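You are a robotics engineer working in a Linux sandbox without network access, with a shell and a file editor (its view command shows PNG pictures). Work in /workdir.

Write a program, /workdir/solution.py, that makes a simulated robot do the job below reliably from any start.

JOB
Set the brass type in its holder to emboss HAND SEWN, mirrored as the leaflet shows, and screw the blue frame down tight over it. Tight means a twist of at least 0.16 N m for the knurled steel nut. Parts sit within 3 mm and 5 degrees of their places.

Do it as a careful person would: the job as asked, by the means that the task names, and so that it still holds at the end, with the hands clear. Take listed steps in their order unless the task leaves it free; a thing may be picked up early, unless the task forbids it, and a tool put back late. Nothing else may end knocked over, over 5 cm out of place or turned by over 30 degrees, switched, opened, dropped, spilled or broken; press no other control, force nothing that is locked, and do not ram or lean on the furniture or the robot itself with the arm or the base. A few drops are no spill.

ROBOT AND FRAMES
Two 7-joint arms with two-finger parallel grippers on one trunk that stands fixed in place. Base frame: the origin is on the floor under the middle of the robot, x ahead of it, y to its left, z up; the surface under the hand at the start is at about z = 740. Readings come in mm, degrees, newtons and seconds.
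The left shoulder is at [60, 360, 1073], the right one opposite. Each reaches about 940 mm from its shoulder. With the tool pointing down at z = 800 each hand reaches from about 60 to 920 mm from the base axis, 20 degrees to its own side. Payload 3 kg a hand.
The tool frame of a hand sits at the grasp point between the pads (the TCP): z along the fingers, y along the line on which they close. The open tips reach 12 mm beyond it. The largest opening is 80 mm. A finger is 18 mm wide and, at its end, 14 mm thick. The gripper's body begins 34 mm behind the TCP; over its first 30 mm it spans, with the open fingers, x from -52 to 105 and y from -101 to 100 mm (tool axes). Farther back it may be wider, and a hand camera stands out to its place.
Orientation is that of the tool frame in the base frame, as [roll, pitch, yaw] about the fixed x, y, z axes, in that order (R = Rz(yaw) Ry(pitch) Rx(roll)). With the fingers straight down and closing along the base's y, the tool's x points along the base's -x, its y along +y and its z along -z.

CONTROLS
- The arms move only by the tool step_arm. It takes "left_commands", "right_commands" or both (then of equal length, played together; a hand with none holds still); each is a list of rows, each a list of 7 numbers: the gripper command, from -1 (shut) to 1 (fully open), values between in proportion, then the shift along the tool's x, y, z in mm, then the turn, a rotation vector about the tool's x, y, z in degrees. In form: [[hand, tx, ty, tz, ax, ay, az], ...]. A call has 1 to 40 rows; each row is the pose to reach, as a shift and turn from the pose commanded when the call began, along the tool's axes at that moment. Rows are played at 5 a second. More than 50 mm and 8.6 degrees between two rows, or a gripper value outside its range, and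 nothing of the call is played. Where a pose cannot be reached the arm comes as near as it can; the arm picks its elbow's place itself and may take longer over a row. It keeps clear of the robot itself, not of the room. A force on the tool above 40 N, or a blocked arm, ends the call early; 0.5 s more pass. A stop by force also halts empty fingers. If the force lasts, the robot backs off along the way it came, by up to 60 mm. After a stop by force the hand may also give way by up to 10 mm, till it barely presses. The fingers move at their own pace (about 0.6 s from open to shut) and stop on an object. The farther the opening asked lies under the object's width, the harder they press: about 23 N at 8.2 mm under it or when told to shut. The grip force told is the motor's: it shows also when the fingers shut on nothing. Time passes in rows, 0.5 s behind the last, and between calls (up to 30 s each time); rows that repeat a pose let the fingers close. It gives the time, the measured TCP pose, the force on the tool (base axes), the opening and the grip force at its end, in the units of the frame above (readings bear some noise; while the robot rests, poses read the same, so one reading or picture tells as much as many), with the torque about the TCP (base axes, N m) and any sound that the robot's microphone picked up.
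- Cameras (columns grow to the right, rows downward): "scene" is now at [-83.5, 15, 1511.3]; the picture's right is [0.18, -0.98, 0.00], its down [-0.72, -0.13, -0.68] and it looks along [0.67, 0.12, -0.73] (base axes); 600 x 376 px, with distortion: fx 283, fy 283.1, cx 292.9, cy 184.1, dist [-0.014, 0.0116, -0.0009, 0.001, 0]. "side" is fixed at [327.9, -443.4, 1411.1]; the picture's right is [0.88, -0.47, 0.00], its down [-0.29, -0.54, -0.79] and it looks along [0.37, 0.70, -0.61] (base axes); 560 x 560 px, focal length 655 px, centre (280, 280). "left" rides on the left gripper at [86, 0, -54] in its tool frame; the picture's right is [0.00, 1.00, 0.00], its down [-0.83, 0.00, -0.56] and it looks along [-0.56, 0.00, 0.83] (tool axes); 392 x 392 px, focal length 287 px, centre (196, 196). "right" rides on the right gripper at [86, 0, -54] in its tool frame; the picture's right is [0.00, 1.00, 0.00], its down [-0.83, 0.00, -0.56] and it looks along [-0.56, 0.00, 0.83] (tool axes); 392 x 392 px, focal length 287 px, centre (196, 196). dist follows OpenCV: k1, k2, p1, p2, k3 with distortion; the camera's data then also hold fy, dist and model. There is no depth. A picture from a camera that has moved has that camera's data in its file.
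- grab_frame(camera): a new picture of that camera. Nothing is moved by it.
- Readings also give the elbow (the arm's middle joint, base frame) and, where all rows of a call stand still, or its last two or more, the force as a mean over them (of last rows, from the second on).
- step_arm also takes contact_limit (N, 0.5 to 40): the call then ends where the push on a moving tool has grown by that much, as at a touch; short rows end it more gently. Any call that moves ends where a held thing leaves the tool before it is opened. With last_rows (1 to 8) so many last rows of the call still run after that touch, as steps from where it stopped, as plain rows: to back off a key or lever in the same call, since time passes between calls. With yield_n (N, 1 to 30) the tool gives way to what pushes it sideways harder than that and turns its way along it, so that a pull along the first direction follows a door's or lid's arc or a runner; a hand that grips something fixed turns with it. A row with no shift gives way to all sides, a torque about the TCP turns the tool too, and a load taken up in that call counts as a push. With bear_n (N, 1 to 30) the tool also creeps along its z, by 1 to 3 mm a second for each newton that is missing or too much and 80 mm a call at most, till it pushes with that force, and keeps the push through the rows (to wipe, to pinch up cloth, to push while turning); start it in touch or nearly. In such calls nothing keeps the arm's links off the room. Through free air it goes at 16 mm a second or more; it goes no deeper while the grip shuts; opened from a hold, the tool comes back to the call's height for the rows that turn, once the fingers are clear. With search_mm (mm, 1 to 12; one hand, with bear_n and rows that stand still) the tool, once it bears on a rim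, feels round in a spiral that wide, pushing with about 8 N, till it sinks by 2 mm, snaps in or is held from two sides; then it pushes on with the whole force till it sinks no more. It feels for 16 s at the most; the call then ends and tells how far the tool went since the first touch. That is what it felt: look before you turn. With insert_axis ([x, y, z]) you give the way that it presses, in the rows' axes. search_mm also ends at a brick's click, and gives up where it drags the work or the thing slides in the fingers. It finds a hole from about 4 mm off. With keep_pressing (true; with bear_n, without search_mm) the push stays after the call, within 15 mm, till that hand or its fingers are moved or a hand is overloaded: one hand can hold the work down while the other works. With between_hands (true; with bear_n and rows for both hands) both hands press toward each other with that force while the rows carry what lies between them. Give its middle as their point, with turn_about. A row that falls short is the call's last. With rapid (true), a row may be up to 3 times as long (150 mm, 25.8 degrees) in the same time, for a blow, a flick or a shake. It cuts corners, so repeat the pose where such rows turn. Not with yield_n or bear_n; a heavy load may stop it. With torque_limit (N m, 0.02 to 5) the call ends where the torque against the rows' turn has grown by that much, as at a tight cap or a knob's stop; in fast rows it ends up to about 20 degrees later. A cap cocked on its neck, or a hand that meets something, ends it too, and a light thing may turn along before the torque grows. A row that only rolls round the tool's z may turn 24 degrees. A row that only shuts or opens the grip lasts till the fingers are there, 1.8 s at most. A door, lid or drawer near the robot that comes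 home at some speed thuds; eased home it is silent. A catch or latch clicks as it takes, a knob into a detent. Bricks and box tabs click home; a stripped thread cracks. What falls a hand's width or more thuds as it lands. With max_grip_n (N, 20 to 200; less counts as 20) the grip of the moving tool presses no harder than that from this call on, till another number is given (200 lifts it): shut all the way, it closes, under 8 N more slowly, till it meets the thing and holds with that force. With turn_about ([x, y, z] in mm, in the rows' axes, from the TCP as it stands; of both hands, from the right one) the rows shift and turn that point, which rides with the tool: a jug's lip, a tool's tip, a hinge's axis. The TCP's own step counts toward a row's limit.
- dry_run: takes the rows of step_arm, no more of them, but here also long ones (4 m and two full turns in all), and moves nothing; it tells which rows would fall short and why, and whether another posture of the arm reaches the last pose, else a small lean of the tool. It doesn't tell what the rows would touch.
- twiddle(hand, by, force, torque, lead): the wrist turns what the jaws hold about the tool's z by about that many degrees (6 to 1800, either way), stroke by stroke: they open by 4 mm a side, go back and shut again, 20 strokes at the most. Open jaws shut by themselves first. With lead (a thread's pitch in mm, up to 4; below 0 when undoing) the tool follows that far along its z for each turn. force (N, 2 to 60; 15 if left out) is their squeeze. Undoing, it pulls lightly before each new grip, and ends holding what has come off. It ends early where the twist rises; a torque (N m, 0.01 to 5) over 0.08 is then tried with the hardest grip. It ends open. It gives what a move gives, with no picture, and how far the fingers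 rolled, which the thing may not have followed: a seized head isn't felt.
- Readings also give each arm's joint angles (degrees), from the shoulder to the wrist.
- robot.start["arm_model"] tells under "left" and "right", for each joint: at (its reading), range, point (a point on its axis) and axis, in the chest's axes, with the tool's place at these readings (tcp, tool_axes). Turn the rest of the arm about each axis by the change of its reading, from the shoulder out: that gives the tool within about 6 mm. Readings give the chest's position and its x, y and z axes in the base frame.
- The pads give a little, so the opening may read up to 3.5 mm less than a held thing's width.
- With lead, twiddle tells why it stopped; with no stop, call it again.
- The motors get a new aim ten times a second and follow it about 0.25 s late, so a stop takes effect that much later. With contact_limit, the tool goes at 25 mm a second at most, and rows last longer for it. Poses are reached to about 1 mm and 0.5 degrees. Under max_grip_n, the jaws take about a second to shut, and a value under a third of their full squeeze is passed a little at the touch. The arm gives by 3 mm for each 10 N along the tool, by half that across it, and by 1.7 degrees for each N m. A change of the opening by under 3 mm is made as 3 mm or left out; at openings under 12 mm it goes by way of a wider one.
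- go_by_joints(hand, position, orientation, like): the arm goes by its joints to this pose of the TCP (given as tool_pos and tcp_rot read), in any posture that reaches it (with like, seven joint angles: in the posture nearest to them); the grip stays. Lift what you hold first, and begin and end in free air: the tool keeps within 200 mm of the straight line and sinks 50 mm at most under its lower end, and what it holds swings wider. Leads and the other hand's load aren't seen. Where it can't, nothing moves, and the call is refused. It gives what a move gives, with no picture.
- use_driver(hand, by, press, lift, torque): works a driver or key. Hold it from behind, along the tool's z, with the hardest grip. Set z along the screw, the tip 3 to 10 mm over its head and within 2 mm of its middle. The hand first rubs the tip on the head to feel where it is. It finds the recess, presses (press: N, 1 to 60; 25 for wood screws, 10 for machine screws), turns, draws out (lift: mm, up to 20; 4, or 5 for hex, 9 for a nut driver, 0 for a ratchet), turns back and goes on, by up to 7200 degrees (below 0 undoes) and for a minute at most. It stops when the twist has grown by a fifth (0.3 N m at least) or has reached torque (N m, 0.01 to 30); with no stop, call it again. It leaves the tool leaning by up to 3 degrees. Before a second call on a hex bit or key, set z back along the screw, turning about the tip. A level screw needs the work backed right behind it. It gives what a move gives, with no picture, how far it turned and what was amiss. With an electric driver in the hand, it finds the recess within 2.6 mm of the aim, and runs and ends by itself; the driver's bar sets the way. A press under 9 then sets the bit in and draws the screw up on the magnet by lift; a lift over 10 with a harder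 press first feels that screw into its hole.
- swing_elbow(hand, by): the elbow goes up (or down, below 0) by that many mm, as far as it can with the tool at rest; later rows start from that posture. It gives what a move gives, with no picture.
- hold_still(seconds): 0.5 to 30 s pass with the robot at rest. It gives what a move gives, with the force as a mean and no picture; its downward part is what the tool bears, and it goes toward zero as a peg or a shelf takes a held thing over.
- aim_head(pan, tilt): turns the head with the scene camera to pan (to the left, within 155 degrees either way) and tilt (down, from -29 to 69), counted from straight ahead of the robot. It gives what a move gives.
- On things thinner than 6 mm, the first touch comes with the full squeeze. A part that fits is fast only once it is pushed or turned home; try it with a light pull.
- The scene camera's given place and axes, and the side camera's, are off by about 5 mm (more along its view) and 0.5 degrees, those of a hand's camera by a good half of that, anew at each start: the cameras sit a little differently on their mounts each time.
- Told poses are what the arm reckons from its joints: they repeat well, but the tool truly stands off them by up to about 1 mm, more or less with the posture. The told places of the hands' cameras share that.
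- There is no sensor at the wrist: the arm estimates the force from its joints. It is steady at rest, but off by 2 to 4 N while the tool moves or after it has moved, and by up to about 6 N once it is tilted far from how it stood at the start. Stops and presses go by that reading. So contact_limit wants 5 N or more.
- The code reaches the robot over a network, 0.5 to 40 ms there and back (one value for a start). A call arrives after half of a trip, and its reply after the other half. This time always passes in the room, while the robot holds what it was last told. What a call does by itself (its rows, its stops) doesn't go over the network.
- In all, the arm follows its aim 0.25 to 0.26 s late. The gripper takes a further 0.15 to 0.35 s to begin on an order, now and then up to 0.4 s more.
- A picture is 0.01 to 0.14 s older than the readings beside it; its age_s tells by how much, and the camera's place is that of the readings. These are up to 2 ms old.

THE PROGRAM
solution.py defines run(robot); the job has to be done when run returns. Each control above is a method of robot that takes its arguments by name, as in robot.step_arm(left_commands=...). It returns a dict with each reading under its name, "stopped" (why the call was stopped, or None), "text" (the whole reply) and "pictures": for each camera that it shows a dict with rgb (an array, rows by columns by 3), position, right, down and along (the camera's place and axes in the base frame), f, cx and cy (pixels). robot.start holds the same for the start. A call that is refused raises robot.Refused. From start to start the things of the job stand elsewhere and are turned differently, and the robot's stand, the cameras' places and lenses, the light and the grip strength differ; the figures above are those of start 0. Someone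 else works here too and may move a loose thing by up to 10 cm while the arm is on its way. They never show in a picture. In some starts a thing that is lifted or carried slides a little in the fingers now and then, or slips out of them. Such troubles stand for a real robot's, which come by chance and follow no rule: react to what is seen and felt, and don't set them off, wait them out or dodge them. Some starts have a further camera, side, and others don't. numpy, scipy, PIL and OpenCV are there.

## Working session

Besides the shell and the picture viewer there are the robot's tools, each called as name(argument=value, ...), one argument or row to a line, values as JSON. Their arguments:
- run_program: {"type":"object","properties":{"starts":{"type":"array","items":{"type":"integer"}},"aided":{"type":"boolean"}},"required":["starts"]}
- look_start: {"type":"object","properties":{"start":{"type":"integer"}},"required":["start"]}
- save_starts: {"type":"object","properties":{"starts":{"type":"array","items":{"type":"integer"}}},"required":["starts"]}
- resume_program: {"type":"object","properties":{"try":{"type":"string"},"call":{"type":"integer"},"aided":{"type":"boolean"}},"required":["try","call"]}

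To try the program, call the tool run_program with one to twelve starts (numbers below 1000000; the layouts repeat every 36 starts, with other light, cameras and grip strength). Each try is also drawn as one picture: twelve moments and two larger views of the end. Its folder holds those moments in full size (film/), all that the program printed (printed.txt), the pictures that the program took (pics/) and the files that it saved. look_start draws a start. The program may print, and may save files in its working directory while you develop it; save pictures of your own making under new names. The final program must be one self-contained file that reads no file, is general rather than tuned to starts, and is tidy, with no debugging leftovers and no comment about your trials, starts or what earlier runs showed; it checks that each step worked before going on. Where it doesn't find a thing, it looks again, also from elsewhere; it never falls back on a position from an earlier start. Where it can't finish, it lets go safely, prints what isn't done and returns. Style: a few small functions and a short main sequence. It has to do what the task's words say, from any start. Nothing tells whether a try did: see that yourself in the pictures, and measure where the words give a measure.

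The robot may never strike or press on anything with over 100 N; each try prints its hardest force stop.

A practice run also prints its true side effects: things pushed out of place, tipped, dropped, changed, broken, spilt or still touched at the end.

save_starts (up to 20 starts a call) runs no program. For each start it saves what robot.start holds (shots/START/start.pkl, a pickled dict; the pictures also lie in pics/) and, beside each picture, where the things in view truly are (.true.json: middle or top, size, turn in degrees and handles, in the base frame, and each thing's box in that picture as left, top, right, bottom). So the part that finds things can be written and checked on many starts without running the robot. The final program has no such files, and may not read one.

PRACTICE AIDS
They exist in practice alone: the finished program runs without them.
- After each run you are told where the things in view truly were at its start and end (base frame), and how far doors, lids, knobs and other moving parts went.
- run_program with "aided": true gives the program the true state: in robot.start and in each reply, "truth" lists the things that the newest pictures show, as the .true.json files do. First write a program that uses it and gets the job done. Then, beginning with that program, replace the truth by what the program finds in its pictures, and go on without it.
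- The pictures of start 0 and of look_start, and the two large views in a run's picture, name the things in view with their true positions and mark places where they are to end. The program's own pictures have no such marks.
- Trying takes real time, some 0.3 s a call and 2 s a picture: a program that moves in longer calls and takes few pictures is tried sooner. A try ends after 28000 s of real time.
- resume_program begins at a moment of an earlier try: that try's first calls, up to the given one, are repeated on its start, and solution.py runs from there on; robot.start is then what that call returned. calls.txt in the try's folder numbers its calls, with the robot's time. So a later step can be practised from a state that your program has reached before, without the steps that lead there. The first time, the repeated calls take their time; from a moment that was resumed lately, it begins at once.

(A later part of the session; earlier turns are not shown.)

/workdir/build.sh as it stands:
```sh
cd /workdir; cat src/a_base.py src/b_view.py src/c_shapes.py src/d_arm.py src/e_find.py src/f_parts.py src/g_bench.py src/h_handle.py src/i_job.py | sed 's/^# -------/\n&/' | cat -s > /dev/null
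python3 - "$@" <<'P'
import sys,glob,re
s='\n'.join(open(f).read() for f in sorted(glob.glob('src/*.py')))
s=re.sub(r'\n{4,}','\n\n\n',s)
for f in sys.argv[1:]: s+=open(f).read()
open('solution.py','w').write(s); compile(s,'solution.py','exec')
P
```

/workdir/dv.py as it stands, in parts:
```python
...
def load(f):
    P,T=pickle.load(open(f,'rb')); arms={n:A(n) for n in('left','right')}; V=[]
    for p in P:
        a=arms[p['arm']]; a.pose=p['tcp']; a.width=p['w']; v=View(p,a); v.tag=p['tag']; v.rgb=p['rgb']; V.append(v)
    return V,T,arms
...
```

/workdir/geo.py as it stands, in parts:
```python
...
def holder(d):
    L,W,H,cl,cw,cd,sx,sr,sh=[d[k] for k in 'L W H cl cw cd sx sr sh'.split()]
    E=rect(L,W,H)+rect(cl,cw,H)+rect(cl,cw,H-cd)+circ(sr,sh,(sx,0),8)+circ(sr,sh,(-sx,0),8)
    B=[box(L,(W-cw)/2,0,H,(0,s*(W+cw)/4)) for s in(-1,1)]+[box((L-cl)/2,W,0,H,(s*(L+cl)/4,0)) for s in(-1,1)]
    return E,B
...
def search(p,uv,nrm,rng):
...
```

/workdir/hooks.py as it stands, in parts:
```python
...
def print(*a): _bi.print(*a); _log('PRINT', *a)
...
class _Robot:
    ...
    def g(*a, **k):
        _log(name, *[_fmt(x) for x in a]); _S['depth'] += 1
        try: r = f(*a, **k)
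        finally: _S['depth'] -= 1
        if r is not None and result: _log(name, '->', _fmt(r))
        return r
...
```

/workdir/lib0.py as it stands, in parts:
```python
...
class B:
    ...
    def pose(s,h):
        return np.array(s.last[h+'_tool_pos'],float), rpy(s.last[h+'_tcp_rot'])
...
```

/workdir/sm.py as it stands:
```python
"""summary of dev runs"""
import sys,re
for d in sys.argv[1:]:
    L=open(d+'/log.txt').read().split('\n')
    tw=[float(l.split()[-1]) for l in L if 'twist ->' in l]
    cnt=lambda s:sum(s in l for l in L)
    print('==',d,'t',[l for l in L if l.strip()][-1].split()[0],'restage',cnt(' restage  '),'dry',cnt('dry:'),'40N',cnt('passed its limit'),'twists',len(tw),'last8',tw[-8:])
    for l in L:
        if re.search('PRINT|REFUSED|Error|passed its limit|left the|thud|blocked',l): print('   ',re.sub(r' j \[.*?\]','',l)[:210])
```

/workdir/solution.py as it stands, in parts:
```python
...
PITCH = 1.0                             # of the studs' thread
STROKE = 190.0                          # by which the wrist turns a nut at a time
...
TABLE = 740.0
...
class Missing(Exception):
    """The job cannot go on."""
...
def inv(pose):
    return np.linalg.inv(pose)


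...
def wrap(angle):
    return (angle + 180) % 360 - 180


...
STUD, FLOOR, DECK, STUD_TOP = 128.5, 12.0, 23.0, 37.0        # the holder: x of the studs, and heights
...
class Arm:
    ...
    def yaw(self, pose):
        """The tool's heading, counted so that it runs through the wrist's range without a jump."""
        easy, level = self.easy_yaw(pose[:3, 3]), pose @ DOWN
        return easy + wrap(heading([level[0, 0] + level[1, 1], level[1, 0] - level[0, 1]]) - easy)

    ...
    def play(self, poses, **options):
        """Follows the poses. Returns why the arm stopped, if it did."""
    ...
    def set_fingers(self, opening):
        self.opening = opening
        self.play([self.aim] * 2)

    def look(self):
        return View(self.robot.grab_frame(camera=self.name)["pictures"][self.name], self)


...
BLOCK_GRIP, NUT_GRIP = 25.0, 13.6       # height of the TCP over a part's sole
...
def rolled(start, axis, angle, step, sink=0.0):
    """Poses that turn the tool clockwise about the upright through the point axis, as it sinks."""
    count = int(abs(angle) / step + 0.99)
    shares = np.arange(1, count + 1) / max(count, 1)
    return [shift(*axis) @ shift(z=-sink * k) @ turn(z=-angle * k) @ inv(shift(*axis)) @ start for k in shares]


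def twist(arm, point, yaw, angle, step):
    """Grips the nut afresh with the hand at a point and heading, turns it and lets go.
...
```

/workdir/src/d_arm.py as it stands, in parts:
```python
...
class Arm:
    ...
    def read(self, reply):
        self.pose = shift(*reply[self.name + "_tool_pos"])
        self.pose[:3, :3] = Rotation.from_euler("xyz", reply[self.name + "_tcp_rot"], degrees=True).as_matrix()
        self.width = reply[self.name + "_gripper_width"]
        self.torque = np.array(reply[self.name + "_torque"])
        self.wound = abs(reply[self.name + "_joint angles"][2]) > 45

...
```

```bash
cd /workdir; ls runs/022_start207 | tr '\n' ' '; python3 sm.py runs/022_start* | cut -c1-190; cat lg.sh
```

```text
calls.txt film film.png log.txt pics pics.pkl printed.txt solution.py state0.z state1.z state10.z state11.z state12.z state13.z state14.z state2.z state3.z state4.z state5.z state6.z state7.z state8.z state9.z == runs/022_start183 t 978.1 restage 4 dry 0 40N 0 twists 49 last8 [0.24, 0.26, 0.19, -0.01, 0.1, 0.19, 0.34, -0.11]
== runs/022_start191 t 1121.1 restage 6 dry 1 40N 0 twists 67 last8 [0.21, -0.03, 0.13, 0.06, 0.24, -0.04, 0.07, 0.06]
     376.8 #256     . l 21  [854.6 494.6 834.9] F [-0.9  1.9 -1.4] Tz -0.04 w 0.0 18.8 stopped in row 4 (left hand): the held thing left the tool; the commanded pose is now the measured one 
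     376.8 #256  PRINT Trying again: the N slipped out of the fingers
== runs/022_start198 t 830.2 restage 2 dry 0 40N 0 twists 40 last8 [0.05, 0.15, 0.33, 0.44, 0.15, 0.09, 0.2, 0.37]
== runs/022_start203 t 922.8 restage 3 dry 0 40N 0 twists 40 last8 [0.21, -0.03, 0.17, 0.26, 0.3, 0.12, 0.05, 0.18]
== runs/022_start204 t 1038.2 restage 3 dry 0 40N 0 twists 58 last8 [-0.1, 0.09, 0.3, -0.27, 0.21, 0.01, 0.07, 0.11]
     349.8 #237    . l 16  [436.4 -63.7 836.7] F [-0.4  0.5  0.3] Tz 0.02 w 0.0 15.6 stopped in row 6 (left hand): the held thing left the tool; the commanded pose is now the measured one 
     349.8 #237  PRINT Trying again: the D slipped out of the fingers
== runs/022_start205 t 859.9 restage 1 dry 0 40N 0 twists 40 last8 [0.04, 0.33, 0.42, 0.14, 0.23, 0.24, 0.18, 0.33]
== runs/022_start207 t 900.9 restage 2 dry 0 40N 0 twists 40 last8 [0.09, 0.12, 0.2, 0.33, 0.04, 0.1, -0.05, 0.29]
     526.9 #364  PRINT Trying again: the frame does not go down
== runs/022_start208 t 925.8 restage 2 dry 0 40N 0 twists 40 last8 [0.03, 0.12, 0.18, 0.29, 0.21, 0.06, 0.09, 0.22]
     561.4 #373  PRINT Trying again: the nut does not go down
== runs/022_start211 t 1136.8 restage 4 dry 0 40N 0 twists 58 last8 [0.18, 0.18, 0.07, 0.07, 0.13, 0.15, 0.24, 0.01]
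     426.9 #276  PRINT Trying again: the D is no longer where it was
     581.9 #385  PRINT Trying again: the frame does not sit in its place
     881.5 #569  PRINT Trying again: the nut sits aslant in the fingers
== runs/022_start212 t 1085.3 restage 7 dry 0 40N 0 twists 40 last8 [0.19, 0.19, 0.01, 0.4, 0.43, 0.11, 0.15, 0.24]
     321.4 #224    . l 13  [674.5 342.6 835.6] F [-0.5  0.2 -0.5] Tz 0.27 w 0.0 27.7 stopped in row 7 (left hand): the held thing left the tool; the commanded pose is now the measured one 
     321.4 #224  PRINT Trying again: the blank slipped out of the fingers
     401.5 #275    . l 14  [478.7  55.1 836.6] F [-0.5 -0.8 -0.8] Tz 0.13 w 0.0 29.7 stopped in row 5 (left hand): the held thing left the tool; the commanded pose is now the measured one 
     401.5 #275  PRINT Trying again: the blank slipped out of the fingers
     486.2 #327    . l 12  [496.9 207.9 835.6] F [-1.  -0.2 -2.4] Tz 0.17 w 0.0 31.2 stopped in row 5 (left hand): the held thing left the tool; the commanded pose is now the measured one 
     486.2 #327  PRINT Trying again: the D slipped out of the fingers
     719.4 #468  PRINT Trying again: the frame is no longer where it was
== runs/022_start214 t 905.4 restage 4 dry 0 40N 0 twists 40 last8 [0.09, 0.13, 0.18, 0.32, 0.04, 0.12, 0.17, 0.14]
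== runs/022_start215 t 1012.7 restage 5 dry 0 40N 0 twists 40 last8 [0.05, 0.06, 0.17, 0.28, -0.01, 0.01, 0.12, 0.21]
     389.3 #262    . l 17  [530.1  83.1 835.8] F [ 0.1  0.5 -0.2] Tz -0.01 w 0.0 20.7 stopped in row 9 (left hand): the held thing left the tool; the commanded pose is now the measured one 
     389.3 #262  PRINT Trying again: the D slipped out of the fingers
     410.0 #278  PRINT Trying again: the D is no longer where it was
     617.7 #408    . l 7  [561.3 165.  836.1] F [-0.9  0.4 -0.9] Tz -0.03 w 0.0 22.8 stopped in row 3 (left hand): the held thing left the tool; the commanded pose is now the measured one 
     617.7 #408  PRINT Trying again: the frame slipped out of the fingers
     825.9 #536     . r 21  [623.3 -58.  836.5] F [ 0.  -0.8  1. ] Tz -0.2 w 0.0 21.2 stopped in row 11 (right hand): the held thing left the tool; the commanded pose is now the measured one
     825.9 #536  PRINT Trying again: the nut slipped out of the fingers
#!/bin/bash
# lg.sh run t0 t1 [width]
grep -v "^ *[0-9.]* #[0-9]*  *\(pic\|fit\)" $1/log.txt | sed -e 's/ j \[[^]]*\]//' -e 's/stopped in row/STOP/' -e 's/(left hand): the force on the tool//' -e "s/{'contact_limit': \([0-9]*\)}/cl\1/" -e 's/  */ /g' | awk -v a=$2 -v b=$3 '$1>=a && $1<=b' | cut -c1-${4:-120}
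```

```bash
cd /workdir && ./lg.sh runs/022_start207 490 545 130; echo; grep -n " fit " runs/022_start207/log.txt | awk '$2>495 && $2<600' | cut -c1-220 | grep -v "met 0.[0-3]" | tail -12
```

```text
 490.8 #337 . l 4 [588.3 270.1 819.8] F [ 1.2 -0.2 -3.3] Tz -0.12 w 43.7 33.9 
 490.8 #337 lower <[ 0. 0. 23.] y0.0 t0.0> 26 ((0 0) (0 1) (0 -1) (1 0)) 3 5
 491.9 #338 . l 3 [588.4 270. 800.9] F [ 0.4 -0.6 -3. ] Tz -0.04 w 43.7 34.1 
 493.6 #339 . l 12 cl9 [588.9 270.4 793.5] F [ 0.7 0.5 -2.8] Tz -0.06 w 43.7 34.4 STOP 6 changed by as much as was asked; the comm
 494.7 #340 . l 3 [588.6 270.3 801.1] F [ 0.9 -0.3 -3.4] Tz -0.16 w 43.7 33.6 
 495.9 #341 . l 3 [588.8 270.5 801.1] F [ 0.4 -1.3 -4.5] Tz -0.17 w 43.7 34.4 
 497.6 #342 . l 12 cl9 [589.3 270.7 793.1] F [ 1.5 -0.1 -3.4] Tz 0.05 w 43.7 33.6 STOP 6 changed by as much as was asked; the comm
 498.7 #343 . l 3 [588.6 270.3 801.3] F [-0.7 0.4 -3.2] Tz -0.02 w 43.7 33.9 
 499.9 #344 . l 3 [586.6 269.5 801.1] F [ 0.7 -0.4 -4.1] Tz -0.02 w 43.7 34.0 
 501.4 #345 . l 12 cl9 [586.9 270.1 793.8] F [ 0.4 -1.1 -2.7] Tz -0.07 w 43.7 34.1 STOP 5 changed by as much as was asked; the com
 502.6 #346 . l 3 [586.8 270. 801.1] F [ 0.2 -0.4 -3.3] Tz -0.04 w 43.7 33.9 
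 503.7 #347 . l 3 [587.6 269.2 801. ] F [ 0.1 -0.5 -4.7] Tz -0.16 w 43.7 33.9 
 505.4 #348 . l 12 cl9 [588.1 269.6 793.7] F [ 0.9 -1. -2.9] Tz -0.11 w 43.7 34.1 STOP 6 changed by as much as was asked; the comm
 506.5 #349 . l 3 [587.8 269.2 801.1] F [ 1.2 -0.5 -3.3] Tz 0.01 w 43.7 33.9 
 507.6 #350 . l 3 [587.9 270.7 800.9] F [ 0.6 -0.5 -3.8] Tz 0.04 w 43.7 33.9 
 509.3 #351 . l 12 cl9 [588.7 270.9 793.7] F [ 0.6 -0.7 -3.3] Tz -0.16 w 43.7 34.7 STOP 6 changed by as much as was asked; the com
 510.5 #352 . l 3 [587.9 271.2 801.1] F [-0.2 -1.2 -4. ] Tz 0.01 w 43.7 33.6 
 511.6 #353 . l 3 [588.5 269.2 800.8] F [-0.8 -0.2 -3. ] Tz -0.09 w 43.7 34.5 
 513.4 #354 . l 12 cl9 [589.1 269.6 792.2] F [ 0.6 -0.8 -2.4] Tz -0.15 w 43.7 33.7 STOP 6 changed by as much as was asked; the com
 514.5 #355 . l 3 [588. 269.4 801.3] F [ 0.7 0.2 -4.3] Tz 0.0 w 43.7 34.0 
 515.7 #356 . l 3 [586.4 271.5 801. ] F [-1.1 0. -3.8] Tz -0.12 w 43.7 34.4 
 517.3 #357 . l 12 cl9 [587.1 271. 795.2] F [ 1.1 -0.4 -1.4] Tz 0.18 w 43.7 33.7 STOP 5 changed by as much as was asked; the comma
 518.4 #358 . l 3 [586.4 271.2 800.4] F [-0.3 0.1 -3.9] Tz 0.1 w 43.7 33.9 
 519.5 #359 . l 3 [586.3 269.7 800.7] F [ 0.1 -0.9 -3.7] Tz -0.04 w 43.7 33.8 
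 521.0 #360 . l 12 cl9 [586.9 269.9 794.8] F [-0.3 -0.3 -3.3] Tz -0.12 w 43.7 33.7 STOP 4 changed by as much as was asked; the com
 522.1 #361 . l 3 [586.5 269.6 800.9] F [ 0. -0.8 -3.4] Tz 0.0 w 43.7 34.2 
 523.2 #362 . l 3 [588.7 271.1 801.2] F [-0.1 -1.1 -3.1] Tz -0.06 w 43.7 33.6 
 525.8 #363 . l 12 cl9 [589.3 271.4 782. ] F [ 1.1 -0.9 -5. ] Tz -0.14 w 43.7 33.6 STOP 10 changed by as much as was asked; the co
 526.9 #364 . l 3 [587.9 271.1 801. ] F [ 0.3 -0.5 -4.4] Tz -0.1 w 43.7 33.9 
 526.9 #364 PRINT Trying again: the frame does not go down
 526.9 #364 recover the frame does not go down
 526.9 #364 put_aside left
 526.9 #365 set_down left <[499.2 259.8 14. ] y-88.5 t0.0>
 529.3 #366 . l 9 [497.2 272.1 778.8] F [ 0.2 -0.5 -3.7] Tz 0.1 w 43.7 34.2 
 532.1 #367 . l 13 cl7 [498.3 272.8 766. ] F [ 0.4 -1.5 -3.3] Tz 0.06 w 43.7 34.0 STOP 11 changed by as much as was asked; the com
 533.5 #368 . l 2 [498.5 272.7 766.1] F [-0.1 -0.8 -0.3] Tz 0.08 w 55.8 0.1 
 535.0 #369 . l 5 [497.7 273. 810.7] F [ 0.7 -0.2 -0.4] Tz 0.09 w 55.8 0.1 
 536.4 #370 . l 2 [497.8 273. 810.7] F [ 0.7 -0.2 -0.4] Tz 0.07 w 63.6 0.0 
 537.9 #371 . l 5 [497.2 273. 856. ] F [ 0.1 -1.3 -0.7] Tz -0.2 w 63.6 0.1 
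 537.9 #371 set_frame 
 537.9 #373 take frame<[499.2 259.8 14. ] y-88.5 t0.0> G(left <[498.8 273.8 26.4] y91.5 t180.0> o56)
 539.3 #374 . l 4 [499.1 273.4 816.1] F [ 0.5 0.1 -0.7] Tz -0.12 w 55.8 0.1 
 542.3 #376 . l 8 cl12 [499. 272.6 766.4] F [ 0.6 -1.3 -0.4] Tz -0.03 w 55.8 0.1 
 544.2 #377 . l 2 [498.9 272.6 766.4] F [ 0.4 -1.1 -0.5] Tz -0.1 w 43.7 33.5 
 544.2 #377 hover <[ 0. 0. 23.] y0.0 t0.0> (0 -60.00 50)

1684: 573.0 #397      fit <[591.1 384.   28. ] y-125.0 t0.0> met 0.72 moved [ 0.1  0.6 -0. ] [-0.  0. -0.] []
1687: 573.0 #397      fit <[590.7 383.4  28. ] y-125.0 t0.0> met 0.64 moved [-1.2  0.5  0. ] [-0. -0.  0.] []
1694: 576.5 #400       fit <[591.2 384.6  34. ] y128.0 t0.1> met 0.50 moved [-0.3  1.  -0.1] [-0.1 -0.  -0. ] [('knurled ', [592.0, 385.0, 779.0], -164.0, 0)]
1695: 576.5 #400       fit <[591.1 384.5  34. ] y128.0 t0.1> met 0.52 moved [-0.  -0.3  0. ] [-0. -0. -0.] [('knurled ', [592.0, 385.0, 779.0], -164.0, 0)]
1696: 576.5 #400       fit <[591.  384.3  34.1] y128.0 t0.1> met 0.52 moved [ 0.3 -1.6  0.1] [ 0. -0.  0.] [('knurled ', [592.0, 385.0, 779.0], -164.0, 0)]
1698: 576.5 #400       fit <[591.7 385.3  33.5] y128.0 t0.9> met 0.51 moved [-0.5  1.6 -0.6] [-0.8 -0.2 -0. ] [('knurled ', [592.0, 385.0, 779.0], -164.0, 0)]
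1701: 576.5 #400       fit <[593.9 388.3  31.3] y128.0 t2.7> met 0.47 moved [ 0.5 -1.9  1.3] [-2.6 -0.7 -0. ] [('knurled ', [592.0, 385.0, 779.0], -164.0, 0)]
1705: 576.5 #400       fit <[587.7 380.1  28.2] y130.6 t34.8> met 0.51 moved [-1.   3.7  0.2] [14.3  3.8 -0. ] [('knurled ', [592.0, 385.0, 779.0], -164.0, 0)]
1707: 576.5 #400       fit <[591.2 384.7  34. ] y128.0 t0.4> met 0.52 moved [ 0.1 -0.5 -0.1] [-0.4 -0.1 -0. ] [('knurled ', [592.0, 385.0, 779.0], -164.0, 0)]
1715: 576.5 #400       fit <[591.7 385.2  33.7] y128.0 t1.6> met 0.48 moved [-0.3  0.8 -1. ] [17.8  4.8  0. ] [('knurled ', [592.0, 385.0, 779.0], -164.0, 0)]
1716: 576.5 #400       fit <[590.8 384.   34.4] y128.0 t0.1> met 0.52 moved [ 0.6 -2.6  0.4] [ 0.1  0.  -0. ] [('knurled ', [592.0, 385.0, 779.0], -164.0, 0)]
1720: 576.5 #400       fit <[583.7 374.7  33.2] y130.6 t35.0> met 0.53 moved [-1.3  4.7  0.9] [14.6  3.9 -0. ] [('knurled ', [592.0, 385.0, 779.0], -164.0, 0)]
```

```bash
cd /workdir && f(){ awk -v a=$2 -v b=$3 '$1>=a && $1<=b' runs/$1/log.txt | grep "$4" | sed 's/  */ /g' | cut -c1-${5:-200}; }; f 022_start207 478 490 "fit <.* 1[0-9]\.\|fit <.* -\?0\.[0-9 ]\]\|check_grip\|take\|hover\| \. " 190 | grep -v "met 0.[0-2]" | head -30; echo ---; f 022_start207 544 560 "fit <.* -\?0\.[0-9 ]\]\|check_grip\|seated\| \. " 150 | head -20
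```

```text
 479.8 #327 . l 3 [589.1 169.6 822. ] F [0.1 0.3 0.1] Tz -0.02 w 79.6 0.1 j [ 26 26 -5 124 4 30 -73] 
 479.8 #328 fit <[589.6 173.7 12.4] y-90.6 t0.1> met 0.67 moved [-0.8 0.1 0.4] [-0.1 -0. -0.2] [('diamond ', [590.0, 172.0, 768.0], 89.0, 0)]
 479.8 #328 fit <[589.2 172.9 11.8] y-90.6 t1.5> met 0.74 moved [ 0. -0.4 -0.2] [-1.3 -0.7 -0.2] [('diamond ', [590.0, 172.0, 768.0], 89.0, 0)]
 479.8 #330 take frame<[499.3 260.2 14. ] y-88.5 t0.0> G(left <[498.9 274.2 26.4] y91.5 t180.0> o56)
 482.3 #331 . l 9 [498.9 273.8 816.5] F [ 0.5 -0.2 -0.7] Tz -0.03 w 55.8 0.1 j [ 20 14 -8 147 7 19 -82] 
 482.3 #332 fit <[499.2 259.8 14. ] y-88.5 t0.0> met 0.65 moved [ 0.4 -0.1 0. ] [-0. -0. 0.] [('blue cla', [499.0, 260.0, 756.0], -89.0, 0), ('frame re', [499.0, 260.0, 747.0], -89.0, 0)]
 485.3 #333 . l 8 {'contact_limit': 12} [499.1 274. 766.4] F [-0.1 -1.2 -1.2] Tz -0.14 w 55.8 0.0 j [ 17 23 -4 145 10 12 -85] 
 487.2 #334 . l 2 [499. 274. 766.4] F [-0.2 -1.2 -1.2] Tz -0.04 w 43.7 34.1 j [ 17 23 -4 145 10 12 -85] 
 487.2 #334 hover <[ 0. 0. 23.] y0.0 t0.0> (0 -60.00 50)
 489.1 #335 . l 7 [530.4 272.1 825.3] F [ 0.3 -2.3 -3. ] Tz -0.1 w 43.7 34.0 j [ 21 16 -10 141 7 23 -85] 
 489.1 #336 check_grip left 
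 489.1 #336 fit <[531.1 256.8 73. ] y-90.4 t0.7> met 0.62 moved [-0.4 0.8 0.1] [ 0.3 0.5 -0.1] [('blue cla', [531.0, 258.0, 815.0], -90.0, 0)]
 489.1 #336 fit <[531.1 258.9 73. ] y-90.4 t0.6> met 0.65 moved [-1. 0.8 0.1] [ 0.3 0.5 -0.1] [('blue cla', [531.0, 258.0, 815.0], -90.0, 0)]
 489.1 #336 fit <[531.1 259. 73. ] y-90.4 t0.6> met 0.65 moved [0.4 0.8 0.1] [ 0.3 0.5 -0.1] [('blue cla', [531.0, 258.0, 815.0], -90.0, 0)]
 489.1 #336 fit <[530.7 251.2 72.3] y-90.0 t1.1> met 0.51 moved [-1.8 0.4 -6. ] [ 0.3 19. 0.2] [('blue cla', [531.0, 258.0, 815.0], -90.0, 0)]
 489.1 #336 fit <[531.1 254.7 73.3] y-90.4 t0.6> met 0.65 moved [0.2 0.8 0.4] [ 0.3 0.4 -0.1] [('blue cla', [531.0, 258.0, 815.0], -90.0, 0)]
 489.1 #336 fit <[530.3 251.2 70.3] y-89.5 t6.2> met 0.30 moved [-1.2 -0. -4.1] [ 0.2 13.8 0.8] [('blue cla', [531.0, 258.0, 815.0], -90.0, 0)]
 489.1 #336 fit <[531.1 255.9 73.2] y-90.4 t0.6> met 0.64 moved [-1. 0.8 4.3] [ 0.3 0.5 -0.1] [('blue cla', [531.0, 258.0, 815.0], -90.0, 0)]
 489.1 #336 fit <[531.1 255.9 73.1] y-90.3 t0.4> met 0.62 moved [-1. 0.8 8.2] [ 0.2 0.2 -0. ] [('blue cla', [531.0, 258.0, 815.0], -90.0, 0)]
 489.1 #336 fit <[530.6 253. 72. ] y-90.1 t0.8> met 0.52 moved [-0.8 0.3 -6.7] [ 0.2 19.3 0.1] [('blue cla', [531.0, 258.0, 815.0], -90.0, 0)]
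 489.1 #336 fit <[531.1 259. 73.3] y-90.4 t0.6> met 0.66 moved [-1.1 0.7 0.4] [ 0.3 0.4 -0.1] [('blue cla', [531.0, 258.0, 815.0], -90.0, 0)]
 489.1 #336 fit <[530.6 255.6 72. ] y-90.0 t1.4> met 0.49 moved [-1.9 0.3 -2. ] [ 0.4 18.7 0.2] [('blue cla', [531.0, 258.0, 815.0], -90.0, 0)]
 489.1 #336 fit <[531.1 259. 73.2] y-90.4 t0.6> met 0.67 moved [-1.1 0.8 4.3] [ 0.3 0.5 -0.1] [('blue cla', [531.0, 258.0, 815.0], -90.0, 0)]
 489.1 #336 fit <[530.5 258.6 71.4] y-90.2 t0.3> met 0.60 moved [-0.7 0.2 6.5] [ 0.1 -0.3 0.1] [('blue cla', [531.0, 258.0, 815.0], -90.0, 0)]
 489.1 #336 fit <[530.7 254.9 72.1] y-90.1 t1.0> met 0.51 moved [ 0.2 0.3 -6.9] [ 0.3 19.1 0.2] [('blue cla', [531.0, 258.0, 815.0], -90.0, 0)]
 489.1 #336 fit <[531.1 261.2 73.3] y-90.4 t0.6> met 0.65 moved [-0.3 0.8 0.4] [ 0.3 0.4 -0.1] [('blue cla', [531.0, 258.0, 815.0], -90.0, 0)]
 489.1 #336 fit <[530.6 257.5 71.7] y-90.2 t0.7> met 0.54 moved [-0.9 0.2 -2.7] [ 0.3 19.4 0.1] [('blue cla', [531.0, 258.0, 815.0], -90.0, 0)]
 489.1 #336 fit <[531.1 261.3 73.3] y-90.3 t0.6> met 0.63 moved [-0.4 0.8 4.4] [ 0.3 0.4 -0.1] [('blue cla', [531.0, 258.0, 815.0], -90.0, 0)]
 489.1 #336 fit <[531.1 261. 73.2] y-90.3 t0.5> met 0.63 moved [-0.1 0.8 8.3] [ 0.3 0.3 -0. ] [('blue cla', [531.0, 258.0, 815.0], -90.0, 0)]
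 489.1 #336 check_grip -> 0.65
---
 544.2 #377 . l 2 [498.9 272.6 766.4] F [ 0.4 -1.1 -0.5] Tz -0.1 w 43.7 33.5 j [ 15 23 -3 145 6 12 -81] 
 546.1 #378 . l 7 [529.1 270.8 825.5] F [-0.4 -0.6 -2.2] Tz -0.08 w 43.7 34.5 j [ 16 16 -4 142 3 22 -81] 
 546.1 #379 check_grip left 
 546.1 #379 fit <[529.7 255.4 73.1] y-90.0 t0.6> met 0.65 moved [-0. 0.5 0. ] [ 0.2 0.2 -0.3] [('blue cla', [530.0, 257.0, 816.0], -90.0, 0)]
 546.1 #379 fit <[529.8 257.5 73.1] y-89.9 t0.6> met 0.71 moved [-0.5 0.5 0. ] [ 0.2 0.3 -0.2] [('blue cla', [530.0, 257.0, 816.0], -90.0, 0)]
 546.1 #379 fit <[529.8 257.5 73.1] y-89.9 t0.6> met 0.71 moved [0.9 0.5 0. ] [ 0.2 0.3 -0.2] [('blue cla', [530.0, 257.0, 816.0], -90.0, 0)]
 546.1 #379 fit <[529.4 249.7 72.6] y-89.6 t1.5> met 0.47 moved [-1.3 0.2 -5.9] [ 0.2 18.4 0. ] [('blue cla', [530.0, 257.0, 816.0], -90.0, 0)]
 546.1 #379 fit <[529.7 253.8 73.2] y-90.0 t0.6> met 0.67 moved [0.1 0.5 0.1] [ 0.2 0.3 -0.3] [('blue cla', [530.0, 257.0, 816.0], -90.0, 0)]
 546.1 #379 fit <[528.9 258.3 69.7] y-90.3 t19.6> met 0.24 moved [ 0.4 -0.4 0.9] [-0.2 -0.5 -0.7] [('blue cla', [530.0, 257.0, 816.0], -90.0, 0)]
 546.1 #379 fit <[529.4 251.2 71.8] y-89.4 t2.8> met 0.41 moved [-1.5 0.1 -2.4] [ 0.2 17.1 0.3] [('blue cla', [530.0, 257.0, 816.0], -90.0, 0)]
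 546.1 #379 fit <[529.7 255.3 73.2] y-90.0 t0.6> met 0.67 moved [-1.4 0.4 4.1] [ 0.2 0.3 -0.3] [('blue cla', [530.0, 257.0, 816.0], -90.0, 0)]
 546.1 #379 fit <[529.1 259.3 64.7] y-90.0 t20.1> met 0.20 moved [-0.1 -0.2 -0.5] [-0.1 -0. -0.4] [('blue cla', [530.0, 257.0, 816.0], -90.0, 0)]
 546.1 #379 fit <[528.9 250.2 67. ] y-89.0 t13.3> met 0.20 moved [-0.9 -0.4 -3.4] [-0.3 6.6 0.8] [('blue cla', [530.0, 257.0, 816.0], -90.0, 0)]
 546.1 #379 fit <[529.7 255.7 72.9] y-89.9 t0.3> met 0.67 moved [-1.8 0.4 7.8] [ 0. -0. -0.2] [('blue cla', [530.0, 257.0, 816.0], -90.0, 0)]
 546.1 #379 fit <[528.9 259.3 61.9] y-91.1 t18.5> met 0.21 moved [-0.5 -0.4 0.6] [-0.2 -1.6 -1.5] []
 546.1 #379 fit <[529.4 251.5 72.5] y-89.7 t1.4> met 0.48 moved [-0.2 0.1 -6.4] [ 0.2 18.6 0. ] [('blue cla', [530.0, 257.0, 816.0], -90.0, 0)]
 546.1 #379 fit <[529.8 257.5 73.3] y-90.0 t0.7> met 0.64 moved [-0.6 0.5 0.3] [ 0.2 0.4 -0.3] [('blue cla', [530.0, 257.0, 816.0], -90.0, 0)]
 546.1 #379 fit <[529. 260.9 69.2] y-90.5 t18.8> met 0.22 moved [ 1. -0.2 0.5] [-0.2 -1.3 -0.8] [('blue cla', [530.0, 257.0, 816.0], -90.0, 0)]
 546.1 #379 fit <[529.4 257.4 72.2] y-89.6 t1.5> met 0.48 moved [-4.4 0.1 -1. ] [ 0.2 18.5 0. ] [('blue cla', [530.0, 257.0, 816.0], -90.0, 0)]
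 546.1 #379 fit <[529.8 257.5 73.1] y-89.9 t0.7> met 0.71 moved [-0.6 0.5 4.1] [ 0.2 0.3 -0.3] [('blue cla', [530.0, 257.0, 816.0], -90.0, 0)]
```

```bash
cd /workdir && f(){ awk -v a=$2 -v b=$3 '$1>=a && $1<=b' runs/$1/log.txt | grep "$4" | sed -e 's/ j \[[^]]*\]//' -e 's/  */ /g' | cut -c1-${5:-200}; }; f 022_start211 570 582 "fit\|lower\|seated\| \. " 170 | tail -16; echo ---; ./lg.sh runs/022_start211 582 640 110 | grep -v "\. l" ; echo ---; f 022_start212 712 720 "fit\|take" 190 | tail -3;  ./lg.sh runs/022_start212 719 740 110 | grep -v "\. l"
```

```text
 570.8 #376 . l 12 {'contact_limit': 9} [595. 215.4 793.4] F [ 1. -0.3 -2.2] Tz 0.13 w 43.7 20.6 stopped in row 5 (left hand): the force on the tool changed by as much as
 572.0 #377 . l 3 [595.1 215.6 801.1] F [-0.9 -0.8 -4.5] Tz 0.19 w 43.7 20.7 
 573.1 #378 . l 3 [593.2 214.8 801.1] F [-0.5 -0.7 -3.2] Tz 0.07 w 43.7 20.9 
 576.0 #379 . l 12 {'contact_limit': 9} [593.5 214.9 774.9] F [-0.9 -0.6 1. ] Tz 0.09 w 43.7 20.9 
 576.0 #379 lower -> 0.15
 577.0 #380 . l 2 [593.5 215. 774.8] F [-0.4 -1. 0.2] Tz 0.15 w 53.7 0.0 
 578.5 #381 . l 5 [593.3 214.4 819.7] F [ 1.9 0.2 -0.2] Tz 0.13 w 53.7 0.0 
 578.5 #381 seated frame<[515.1 200. 14. ] y-89.9 t0.0> <[ 0. 0. 23.] y0.0 t0.0>
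 580.1 #382 . l 3 [593.3 214.4 819.7] F [ 1.9 0.1 -0.1] Tz 0.13 w 79.7 0.0 
 580.1 #383 fit <[594.6 201.6 26.5] y-89.6 t0.6> met 0.72 moved [-0.4 -0.1 3.5] [0.1 0.6 0.1] [('blank sp', [594.0, 201.0, 765.0], -90.0, 0), ('blue cla', [594.0, 201.0, 
 580.1 #383 fit <[594.5 201.6 26.6] y-89.6 t1.9> met 0.78 moved [-0.4 -0.1 3.6] [1.7 0.9 0. ] [('blank sp', [594.0, 201.0, 765.0], -90.0, 0), ('blue cla', [594.0, 201.0, 
 581.9 #384 . l 6 [623.8 200.5 829.9] F [ 1.5 -0.4 1.5] Tz 0.01 w 79.7 0.1 
 581.9 #385 seated -> False
---
 584.5 #387 look_over [594.5 201.5 769.1]
 589.9 #392 look_over -> ( )
 589.9 #392 set_frame 
 589.9 #394 take frame<[594.2 200.9 23. ] y-89.4 t0.0> G(left <[594.1 214.9 35.4] y90.6 t180.0> o56)
 601.2 #398 hover <[ 0. 0. 23.] y0.0 t0.0> (0 -60.00 50)
 603.4 #400 check_grip left 
 603.4 #400 check_grip -> 0.67
 603.4 #400 hover -> 
 605.0 #401 lower <[ 0. 0. 23.] y0.0 t0.0> 26 ((0 0) (0 1) (0 -1) (1 0)) 3 5
 609.1 #403 lower -> 0.24
 611.6 #405 seated frame<[593.9 199.8 23. ] y-89.4 t0.0> <[ 0. 0. 23.] y0.0 t0.0>
 613.2 #407 seated -> True
 613.2 #407 screw_nut -1
 613.2 #408 take nut<[673.5 -1.1 8.3] y-0.0 t0.0> G(left <[673.5 -1.1 21.9] y105.0 t180.0> o31)
 620.4 #412 start_nut <[-128.5 0. 34. ] y-148.6 t0.0>
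 620.4 #412 hover <[-128.5 0. 34. ] y-148.6 t0.0> (0 0 24)
 625.9 #415 check_grip left 
 625.9 #415 check_grip -> 0.70
 625.9 #415 hover -> 
 625.9 #415 lower <[-128.5 0. 34. ] y-148.6 t0.0> 6.50 1 1.60 6
 629.2 #417 lower -> 0.79
 629.2 #418 check_grip left 
 629.2 #418 check_grip -> 0.65
 635.7 #420 twist left (592.87 328.52 788.09) 46.70 190.00 19
---
 717.0 #464 fit <[635.4 156.8 13.6] y-87.0 t2.3> met 0.61 moved [-1.2 -0.3 1.6] [ 0.3 -2.3 0.1] [('diamond ', [635.0, 154.0, 768.0], -87.0, 0)]
 717.0 #466 take frame<[546.3 263. 14. ] y-88.9 t0.0> G(left <[546.1 277. 26.4] y91.1 t180.0> o56)
 719.4 #468 fit <[546.5 262.4 14. ] y-90.0 t0.0> met 0.18 moved [0.6 0.2 0. ] [-0. -0. -1.1] [('blue cla', [552.0, 262.0, 756.0], -86.0, 0), ('frame re', [546.0, 262.0, 747.0], -89.0, 0)]
 719.4 #468 PRINT Trying again: the frame is no longer where it was
 719.4 #468 recover the frame is no longer where it was
 722.3 #470 look_over [546.3 263. 756.1]
 727.5 #475 look_over -> ( )
 727.5 #475 set_frame 
 727.5 #477 take frame<[552.5 262.2 14. ] y-86.0 t0.0> G(left <[551.5 276.2 27.2] y94.0 t180.0> o56)
 738.6 #481 hover <[ 0. 0. 23.] y0.0 t0.0> (0 -60.00 50)
```

```bash
cd /workdir && cat > nt.py <<'E'
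import sys,re,ast,numpy as np
for d in sys.argv[1:]:
    L=open(d+'/log.txt').read().split('\n'); out=[]; last=None; first=None; g=[]; tw=[]
    for l in L:
        m=re.search(r'pic \d+ (\(\[.*\))',l)
        if m: last=ast.literal_eval(m.group(1).split(') (')[0].rstrip(')')+')')
        if ' twist left' in l and first is None: first=last; g=[]; tw=[]
        if 'twist ->' in l: tw.append(float(l.split()[-1]))
        m=re.search(r' w (2[01]\.\d) (\d+\.\d)',l)
        if m and first: g.append(float(m.group(2)))
        if 'seated ->' in l and first:
            out.append('z%.0f turn %4.0f grip %.0f n%d top3 %s free sd %.2f'%(first[0][2],(first[1]-last[1]+180)%360-180,np.median(g),len(tw),sorted(tw[11:])[-3:],np.std(tw[:10]))); first=None
    print(d[-3:],' | '.join(out))
E
python3 nt.py runs/022_start*; grep -h "pic [0-9]* (" runs/022_start191/log.txt | tail -8 | cut -c1-100
```

```text
183 z779 turn    0 grip 26 n29 top3 [0.21, 0.3, 0.3] free sd 0.04 | z779 turn    0 grip 26 n20 top3 [0.25, 0.26, 0.34] free sd 0.09
191 z779 turn    0 grip 24 n29 top3 [0.22, 0.23, 0.27] free sd 0.05 | z779 turn    0 grip 24 n38 top3 [0.21, 0.24, 0.24] free sd 0.08
198 z779 turn    0 grip 43 n20 top3 [0.25, 0.32, 0.34] free sd 0.04 | z779 turn    0 grip 43 n20 top3 [0.33, 0.37, 0.44] free sd 0.04
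203 z779 turn    0 grip 36 n20 top3 [0.21, 0.27, 0.42] free sd 0.01 | z779 turn    0 grip 36 n20 top3 [0.21, 0.26, 0.3] free sd 0.02
204 z779 turn    0 grip 20 n29 top3 [0.21, 0.22, 0.22] free sd 0.05 | z779 turn    0 grip 20 n29 top3 [0.21, 0.22, 0.3] free sd 0.07
205 z779 turn    0 grip 32 n20 top3 [0.22, 0.28, 0.38] free sd 0.03 | z779 turn    0 grip 32 n20 top3 [0.33, 0.33, 0.42] free sd 0.02
207 z779 turn    0 grip 34 n20 top3 [0.23, 0.25, 0.31] free sd 0.02 | z779 turn    0 grip 34 n20 top3 [0.2, 0.29, 0.33] free sd 0.03
208 z779 turn    0 grip 28 n20 top3 [0.22, 0.25, 0.27] free sd 0.06 | z779 turn    0 grip 28 n20 top3 [0.21, 0.22, 0.29] free sd 0.02
211 z779 turn    0 grip 21 n29 top3 [0.17, 0.23, 0.25] free sd 0.02 | z779 turn    0 grip 21 n29 top3 [0.2, 0.24, 0.25] free sd 0.02
212 z779 turn    0 grip 40 n20 top3 [0.28, 0.4, 0.43] free sd 0.10 | z779 turn    0 grip 40 n20 top3 [0.25, 0.4, 0.43] free sd 0.01
214 z779 turn    0 grip 22 n20 top3 [0.19, 0.2, 0.24] free sd 0.03 | z779 turn    0 grip 22 n20 top3 [0.18, 0.18, 0.32] free sd 0.03
215 z779 turn    0 grip 29 n20 top3 [0.18, 0.22, 0.25] free sd 0.01 | z779 turn    0 grip 29 n20 top3 [0.17, 0.21, 0.28] free sd 0.03
 654.7 #427     pic 104 ([738.0, 373.0, 804.0], 95.0, 0)
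 658.5 #430    pic 105 ([736.0, 371.0, 779.0], 93.0, 0)
 872.0 #559     pic 108 ([720.0, 116.0, 802.0], 92.0, 1)
 875.4 #562    pic 109 ([724.0, 115.0, 779.0], 94.0, 0)
```

```bash
cd /workdir && cat > nt.py <<'E'
"""true turn of each nut past whole turns, from engagement to the end"""
import sys,re,pickle,numpy as np
for d in sys.argv[1:]:
    L=open(d+'/log.txt').read().split('\n'); P=pickle.load(open(d+'/pics.pkl','rb')); out=[]; last=None; first=None; g=[]; tw=[]
    def nut(k):
        p=P[k]; t=min((t for t in p['truth'] if 'nut' in t['name']),key=lambda t:np.linalg.norm(np.array(t['centre'])-p['tcp'][:3,3]))
        h=[t['yaw'] for t in p['truth'] if 'frame' in t['name'] and 'rest' not in t['name']]
        return t['yaw']-h[0],t['centre'][2]
    for l in L:
        m=re.search(r'pic (\d+)',l)
        if m: last=int(m.group(1))
        if ' twist left' in l and first is None: first=last; g=[]; tw=[]
        if 'twist ->' in l: tw.append(float(l.split()[-1]))
        m=re.search(r' w (2[01]\.\d) (\d+\.\d)',l)
        if m and first: g.append(float(m.group(2)))
        if 'seated ->' in l and first:
            a,b=nut(first),nut(last)
            out.append('turn %4.0f z%.0f grip %.0f n%d'%((a[0]-b[0]+180)%360-180,b[1],np.median(g),len(tw))); first=None
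    print(d[-3:],' | '.join(out))
E
python3 nt.py runs/022_start*
```

```text
183 turn   13 z773 grip 26 n29 | turn   13 z773 grip 26 n20
191 turn   10 z773 grip 24 n29 | turn   14 z773 grip 24 n38
198 turn   21 z773 grip 43 n20 | turn   26 z773 grip 43 n20
203 turn   21 z773 grip 36 n20 | turn   17 z773 grip 36 n20
204 turn    7 z773 grip 20 n29 | turn    7 z773 grip 20 n29
205 turn   16 z773 grip 32 n20 | turn   17 z773 grip 32 n20
207 turn   17 z773 grip 34 n20 | turn   16 z773 grip 34 n20
208 turn   12 z773 grip 28 n20 | turn   12 z773 grip 28 n20
211 turn    7 z773 grip 21 n29 | turn    7 z773 grip 21 n29
212 turn   29 z773 grip 40 n20 | turn   20 z773 grip 40 n20
214 turn   23 z773 grip 22 n20 | turn   20 z773 grip 22 n20
215 turn   12 z773 grip 29 n20 | turn   11 z773 grip 29 n20
```

```bash
cd /workdir && cat mkres.py && cat > exp1.py <<'E'


def _yaw(arm):
    arm.look()
    t = min((t for t in _S['truth'] if 'nut' in t['name']), key=lambda t: np.linalg.norm(np.array(t['centre']) - arm.pose[:3, 3]))
    return t['yaw']
def run_down(bench, place):
    arm = bench.left
    x, y, top = (bench.holder.pose @ place)[:3, 3]
    seat, wound = TABLE + DECK + 5, arm.yaw(arm.aim)
    y0 = _yaw(arm)
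    rel = lambda: int(wrap(y0 - _yaw(arm)))
    arm.play(rolled(arm.aim, (arm.pose @ inv(arm.grip))[:3, 3], 160, 8), bear_n=4)
    arm.load = None
    arm.set_fingers(29)
    for height in np.arange(top - 0.5, seat - 0.3, -PITCH * STROKE / 360)[:10]:
        twist(arm, [x, y, height + NUT_GRIP + 1], wound, STROKE, 19)
    point = [x, y, seat + NUT_GRIP + 0.8]
    _bi.print('after 10', rel())
    twist(arm, point, wound, max(5, -25 - rel()), 8)
    def series(name, yaws, angle, step):
        _bi.print(name, ' '.join('%.2f@%d' % (twist(arm, point, yaw, angle, step), rel()) for yaw in yaws))
    series('fine', [wound - 90 - 3 * k for k in range(18)], 3, 1)
    series('long', [wound], STROKE, 19)
    series('mine', [wound - STROKE + 7.5 * k for k in range(8)], 10, 2)
    series('mine', [wound - STROKE + 7.5 * k for k in range(8)], 10, 2)
    series('fast10', [wound - STROKE + 7.5 * k for k in range(8)], 10, 10)
    series('fast22', [wound - STROKE + 7.5 * k for k in range(8)], 22, 22)
    for tq in (0.16, 0.2):
        r = arm.robot.twiddle(hand='left', by=60, force=60, torque=tq, lead=1)
        arm.read(r); arm.aim = arm.pose
        _bi.print('twiddle', tq, rel(), r['text'][:260].replace('\n', ' '))
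    raise Missing('experiment over')
E
python3 mkres.py runs/022_start211 13 && cat exp1.py >> solution.py && python3 -c "compile(open('/workdir/solution.py').read(),'s','exec')"
```

```text
import sys,base64,zlib,pickle,subprocess
z=open(f'{sys.argv[1]}/state{sys.argv[2]}.z','rb').read()
open('/tmp/res.py','w').write('\n_RESUME=%r\n'%base64.b64encode(z))
subprocess.run(['bash','build.sh','hooks.py','/tmp/res.py',*sys.argv[3:]])
print('call',pickle.loads(zlib.decompress(z))['n'])
call 407
```

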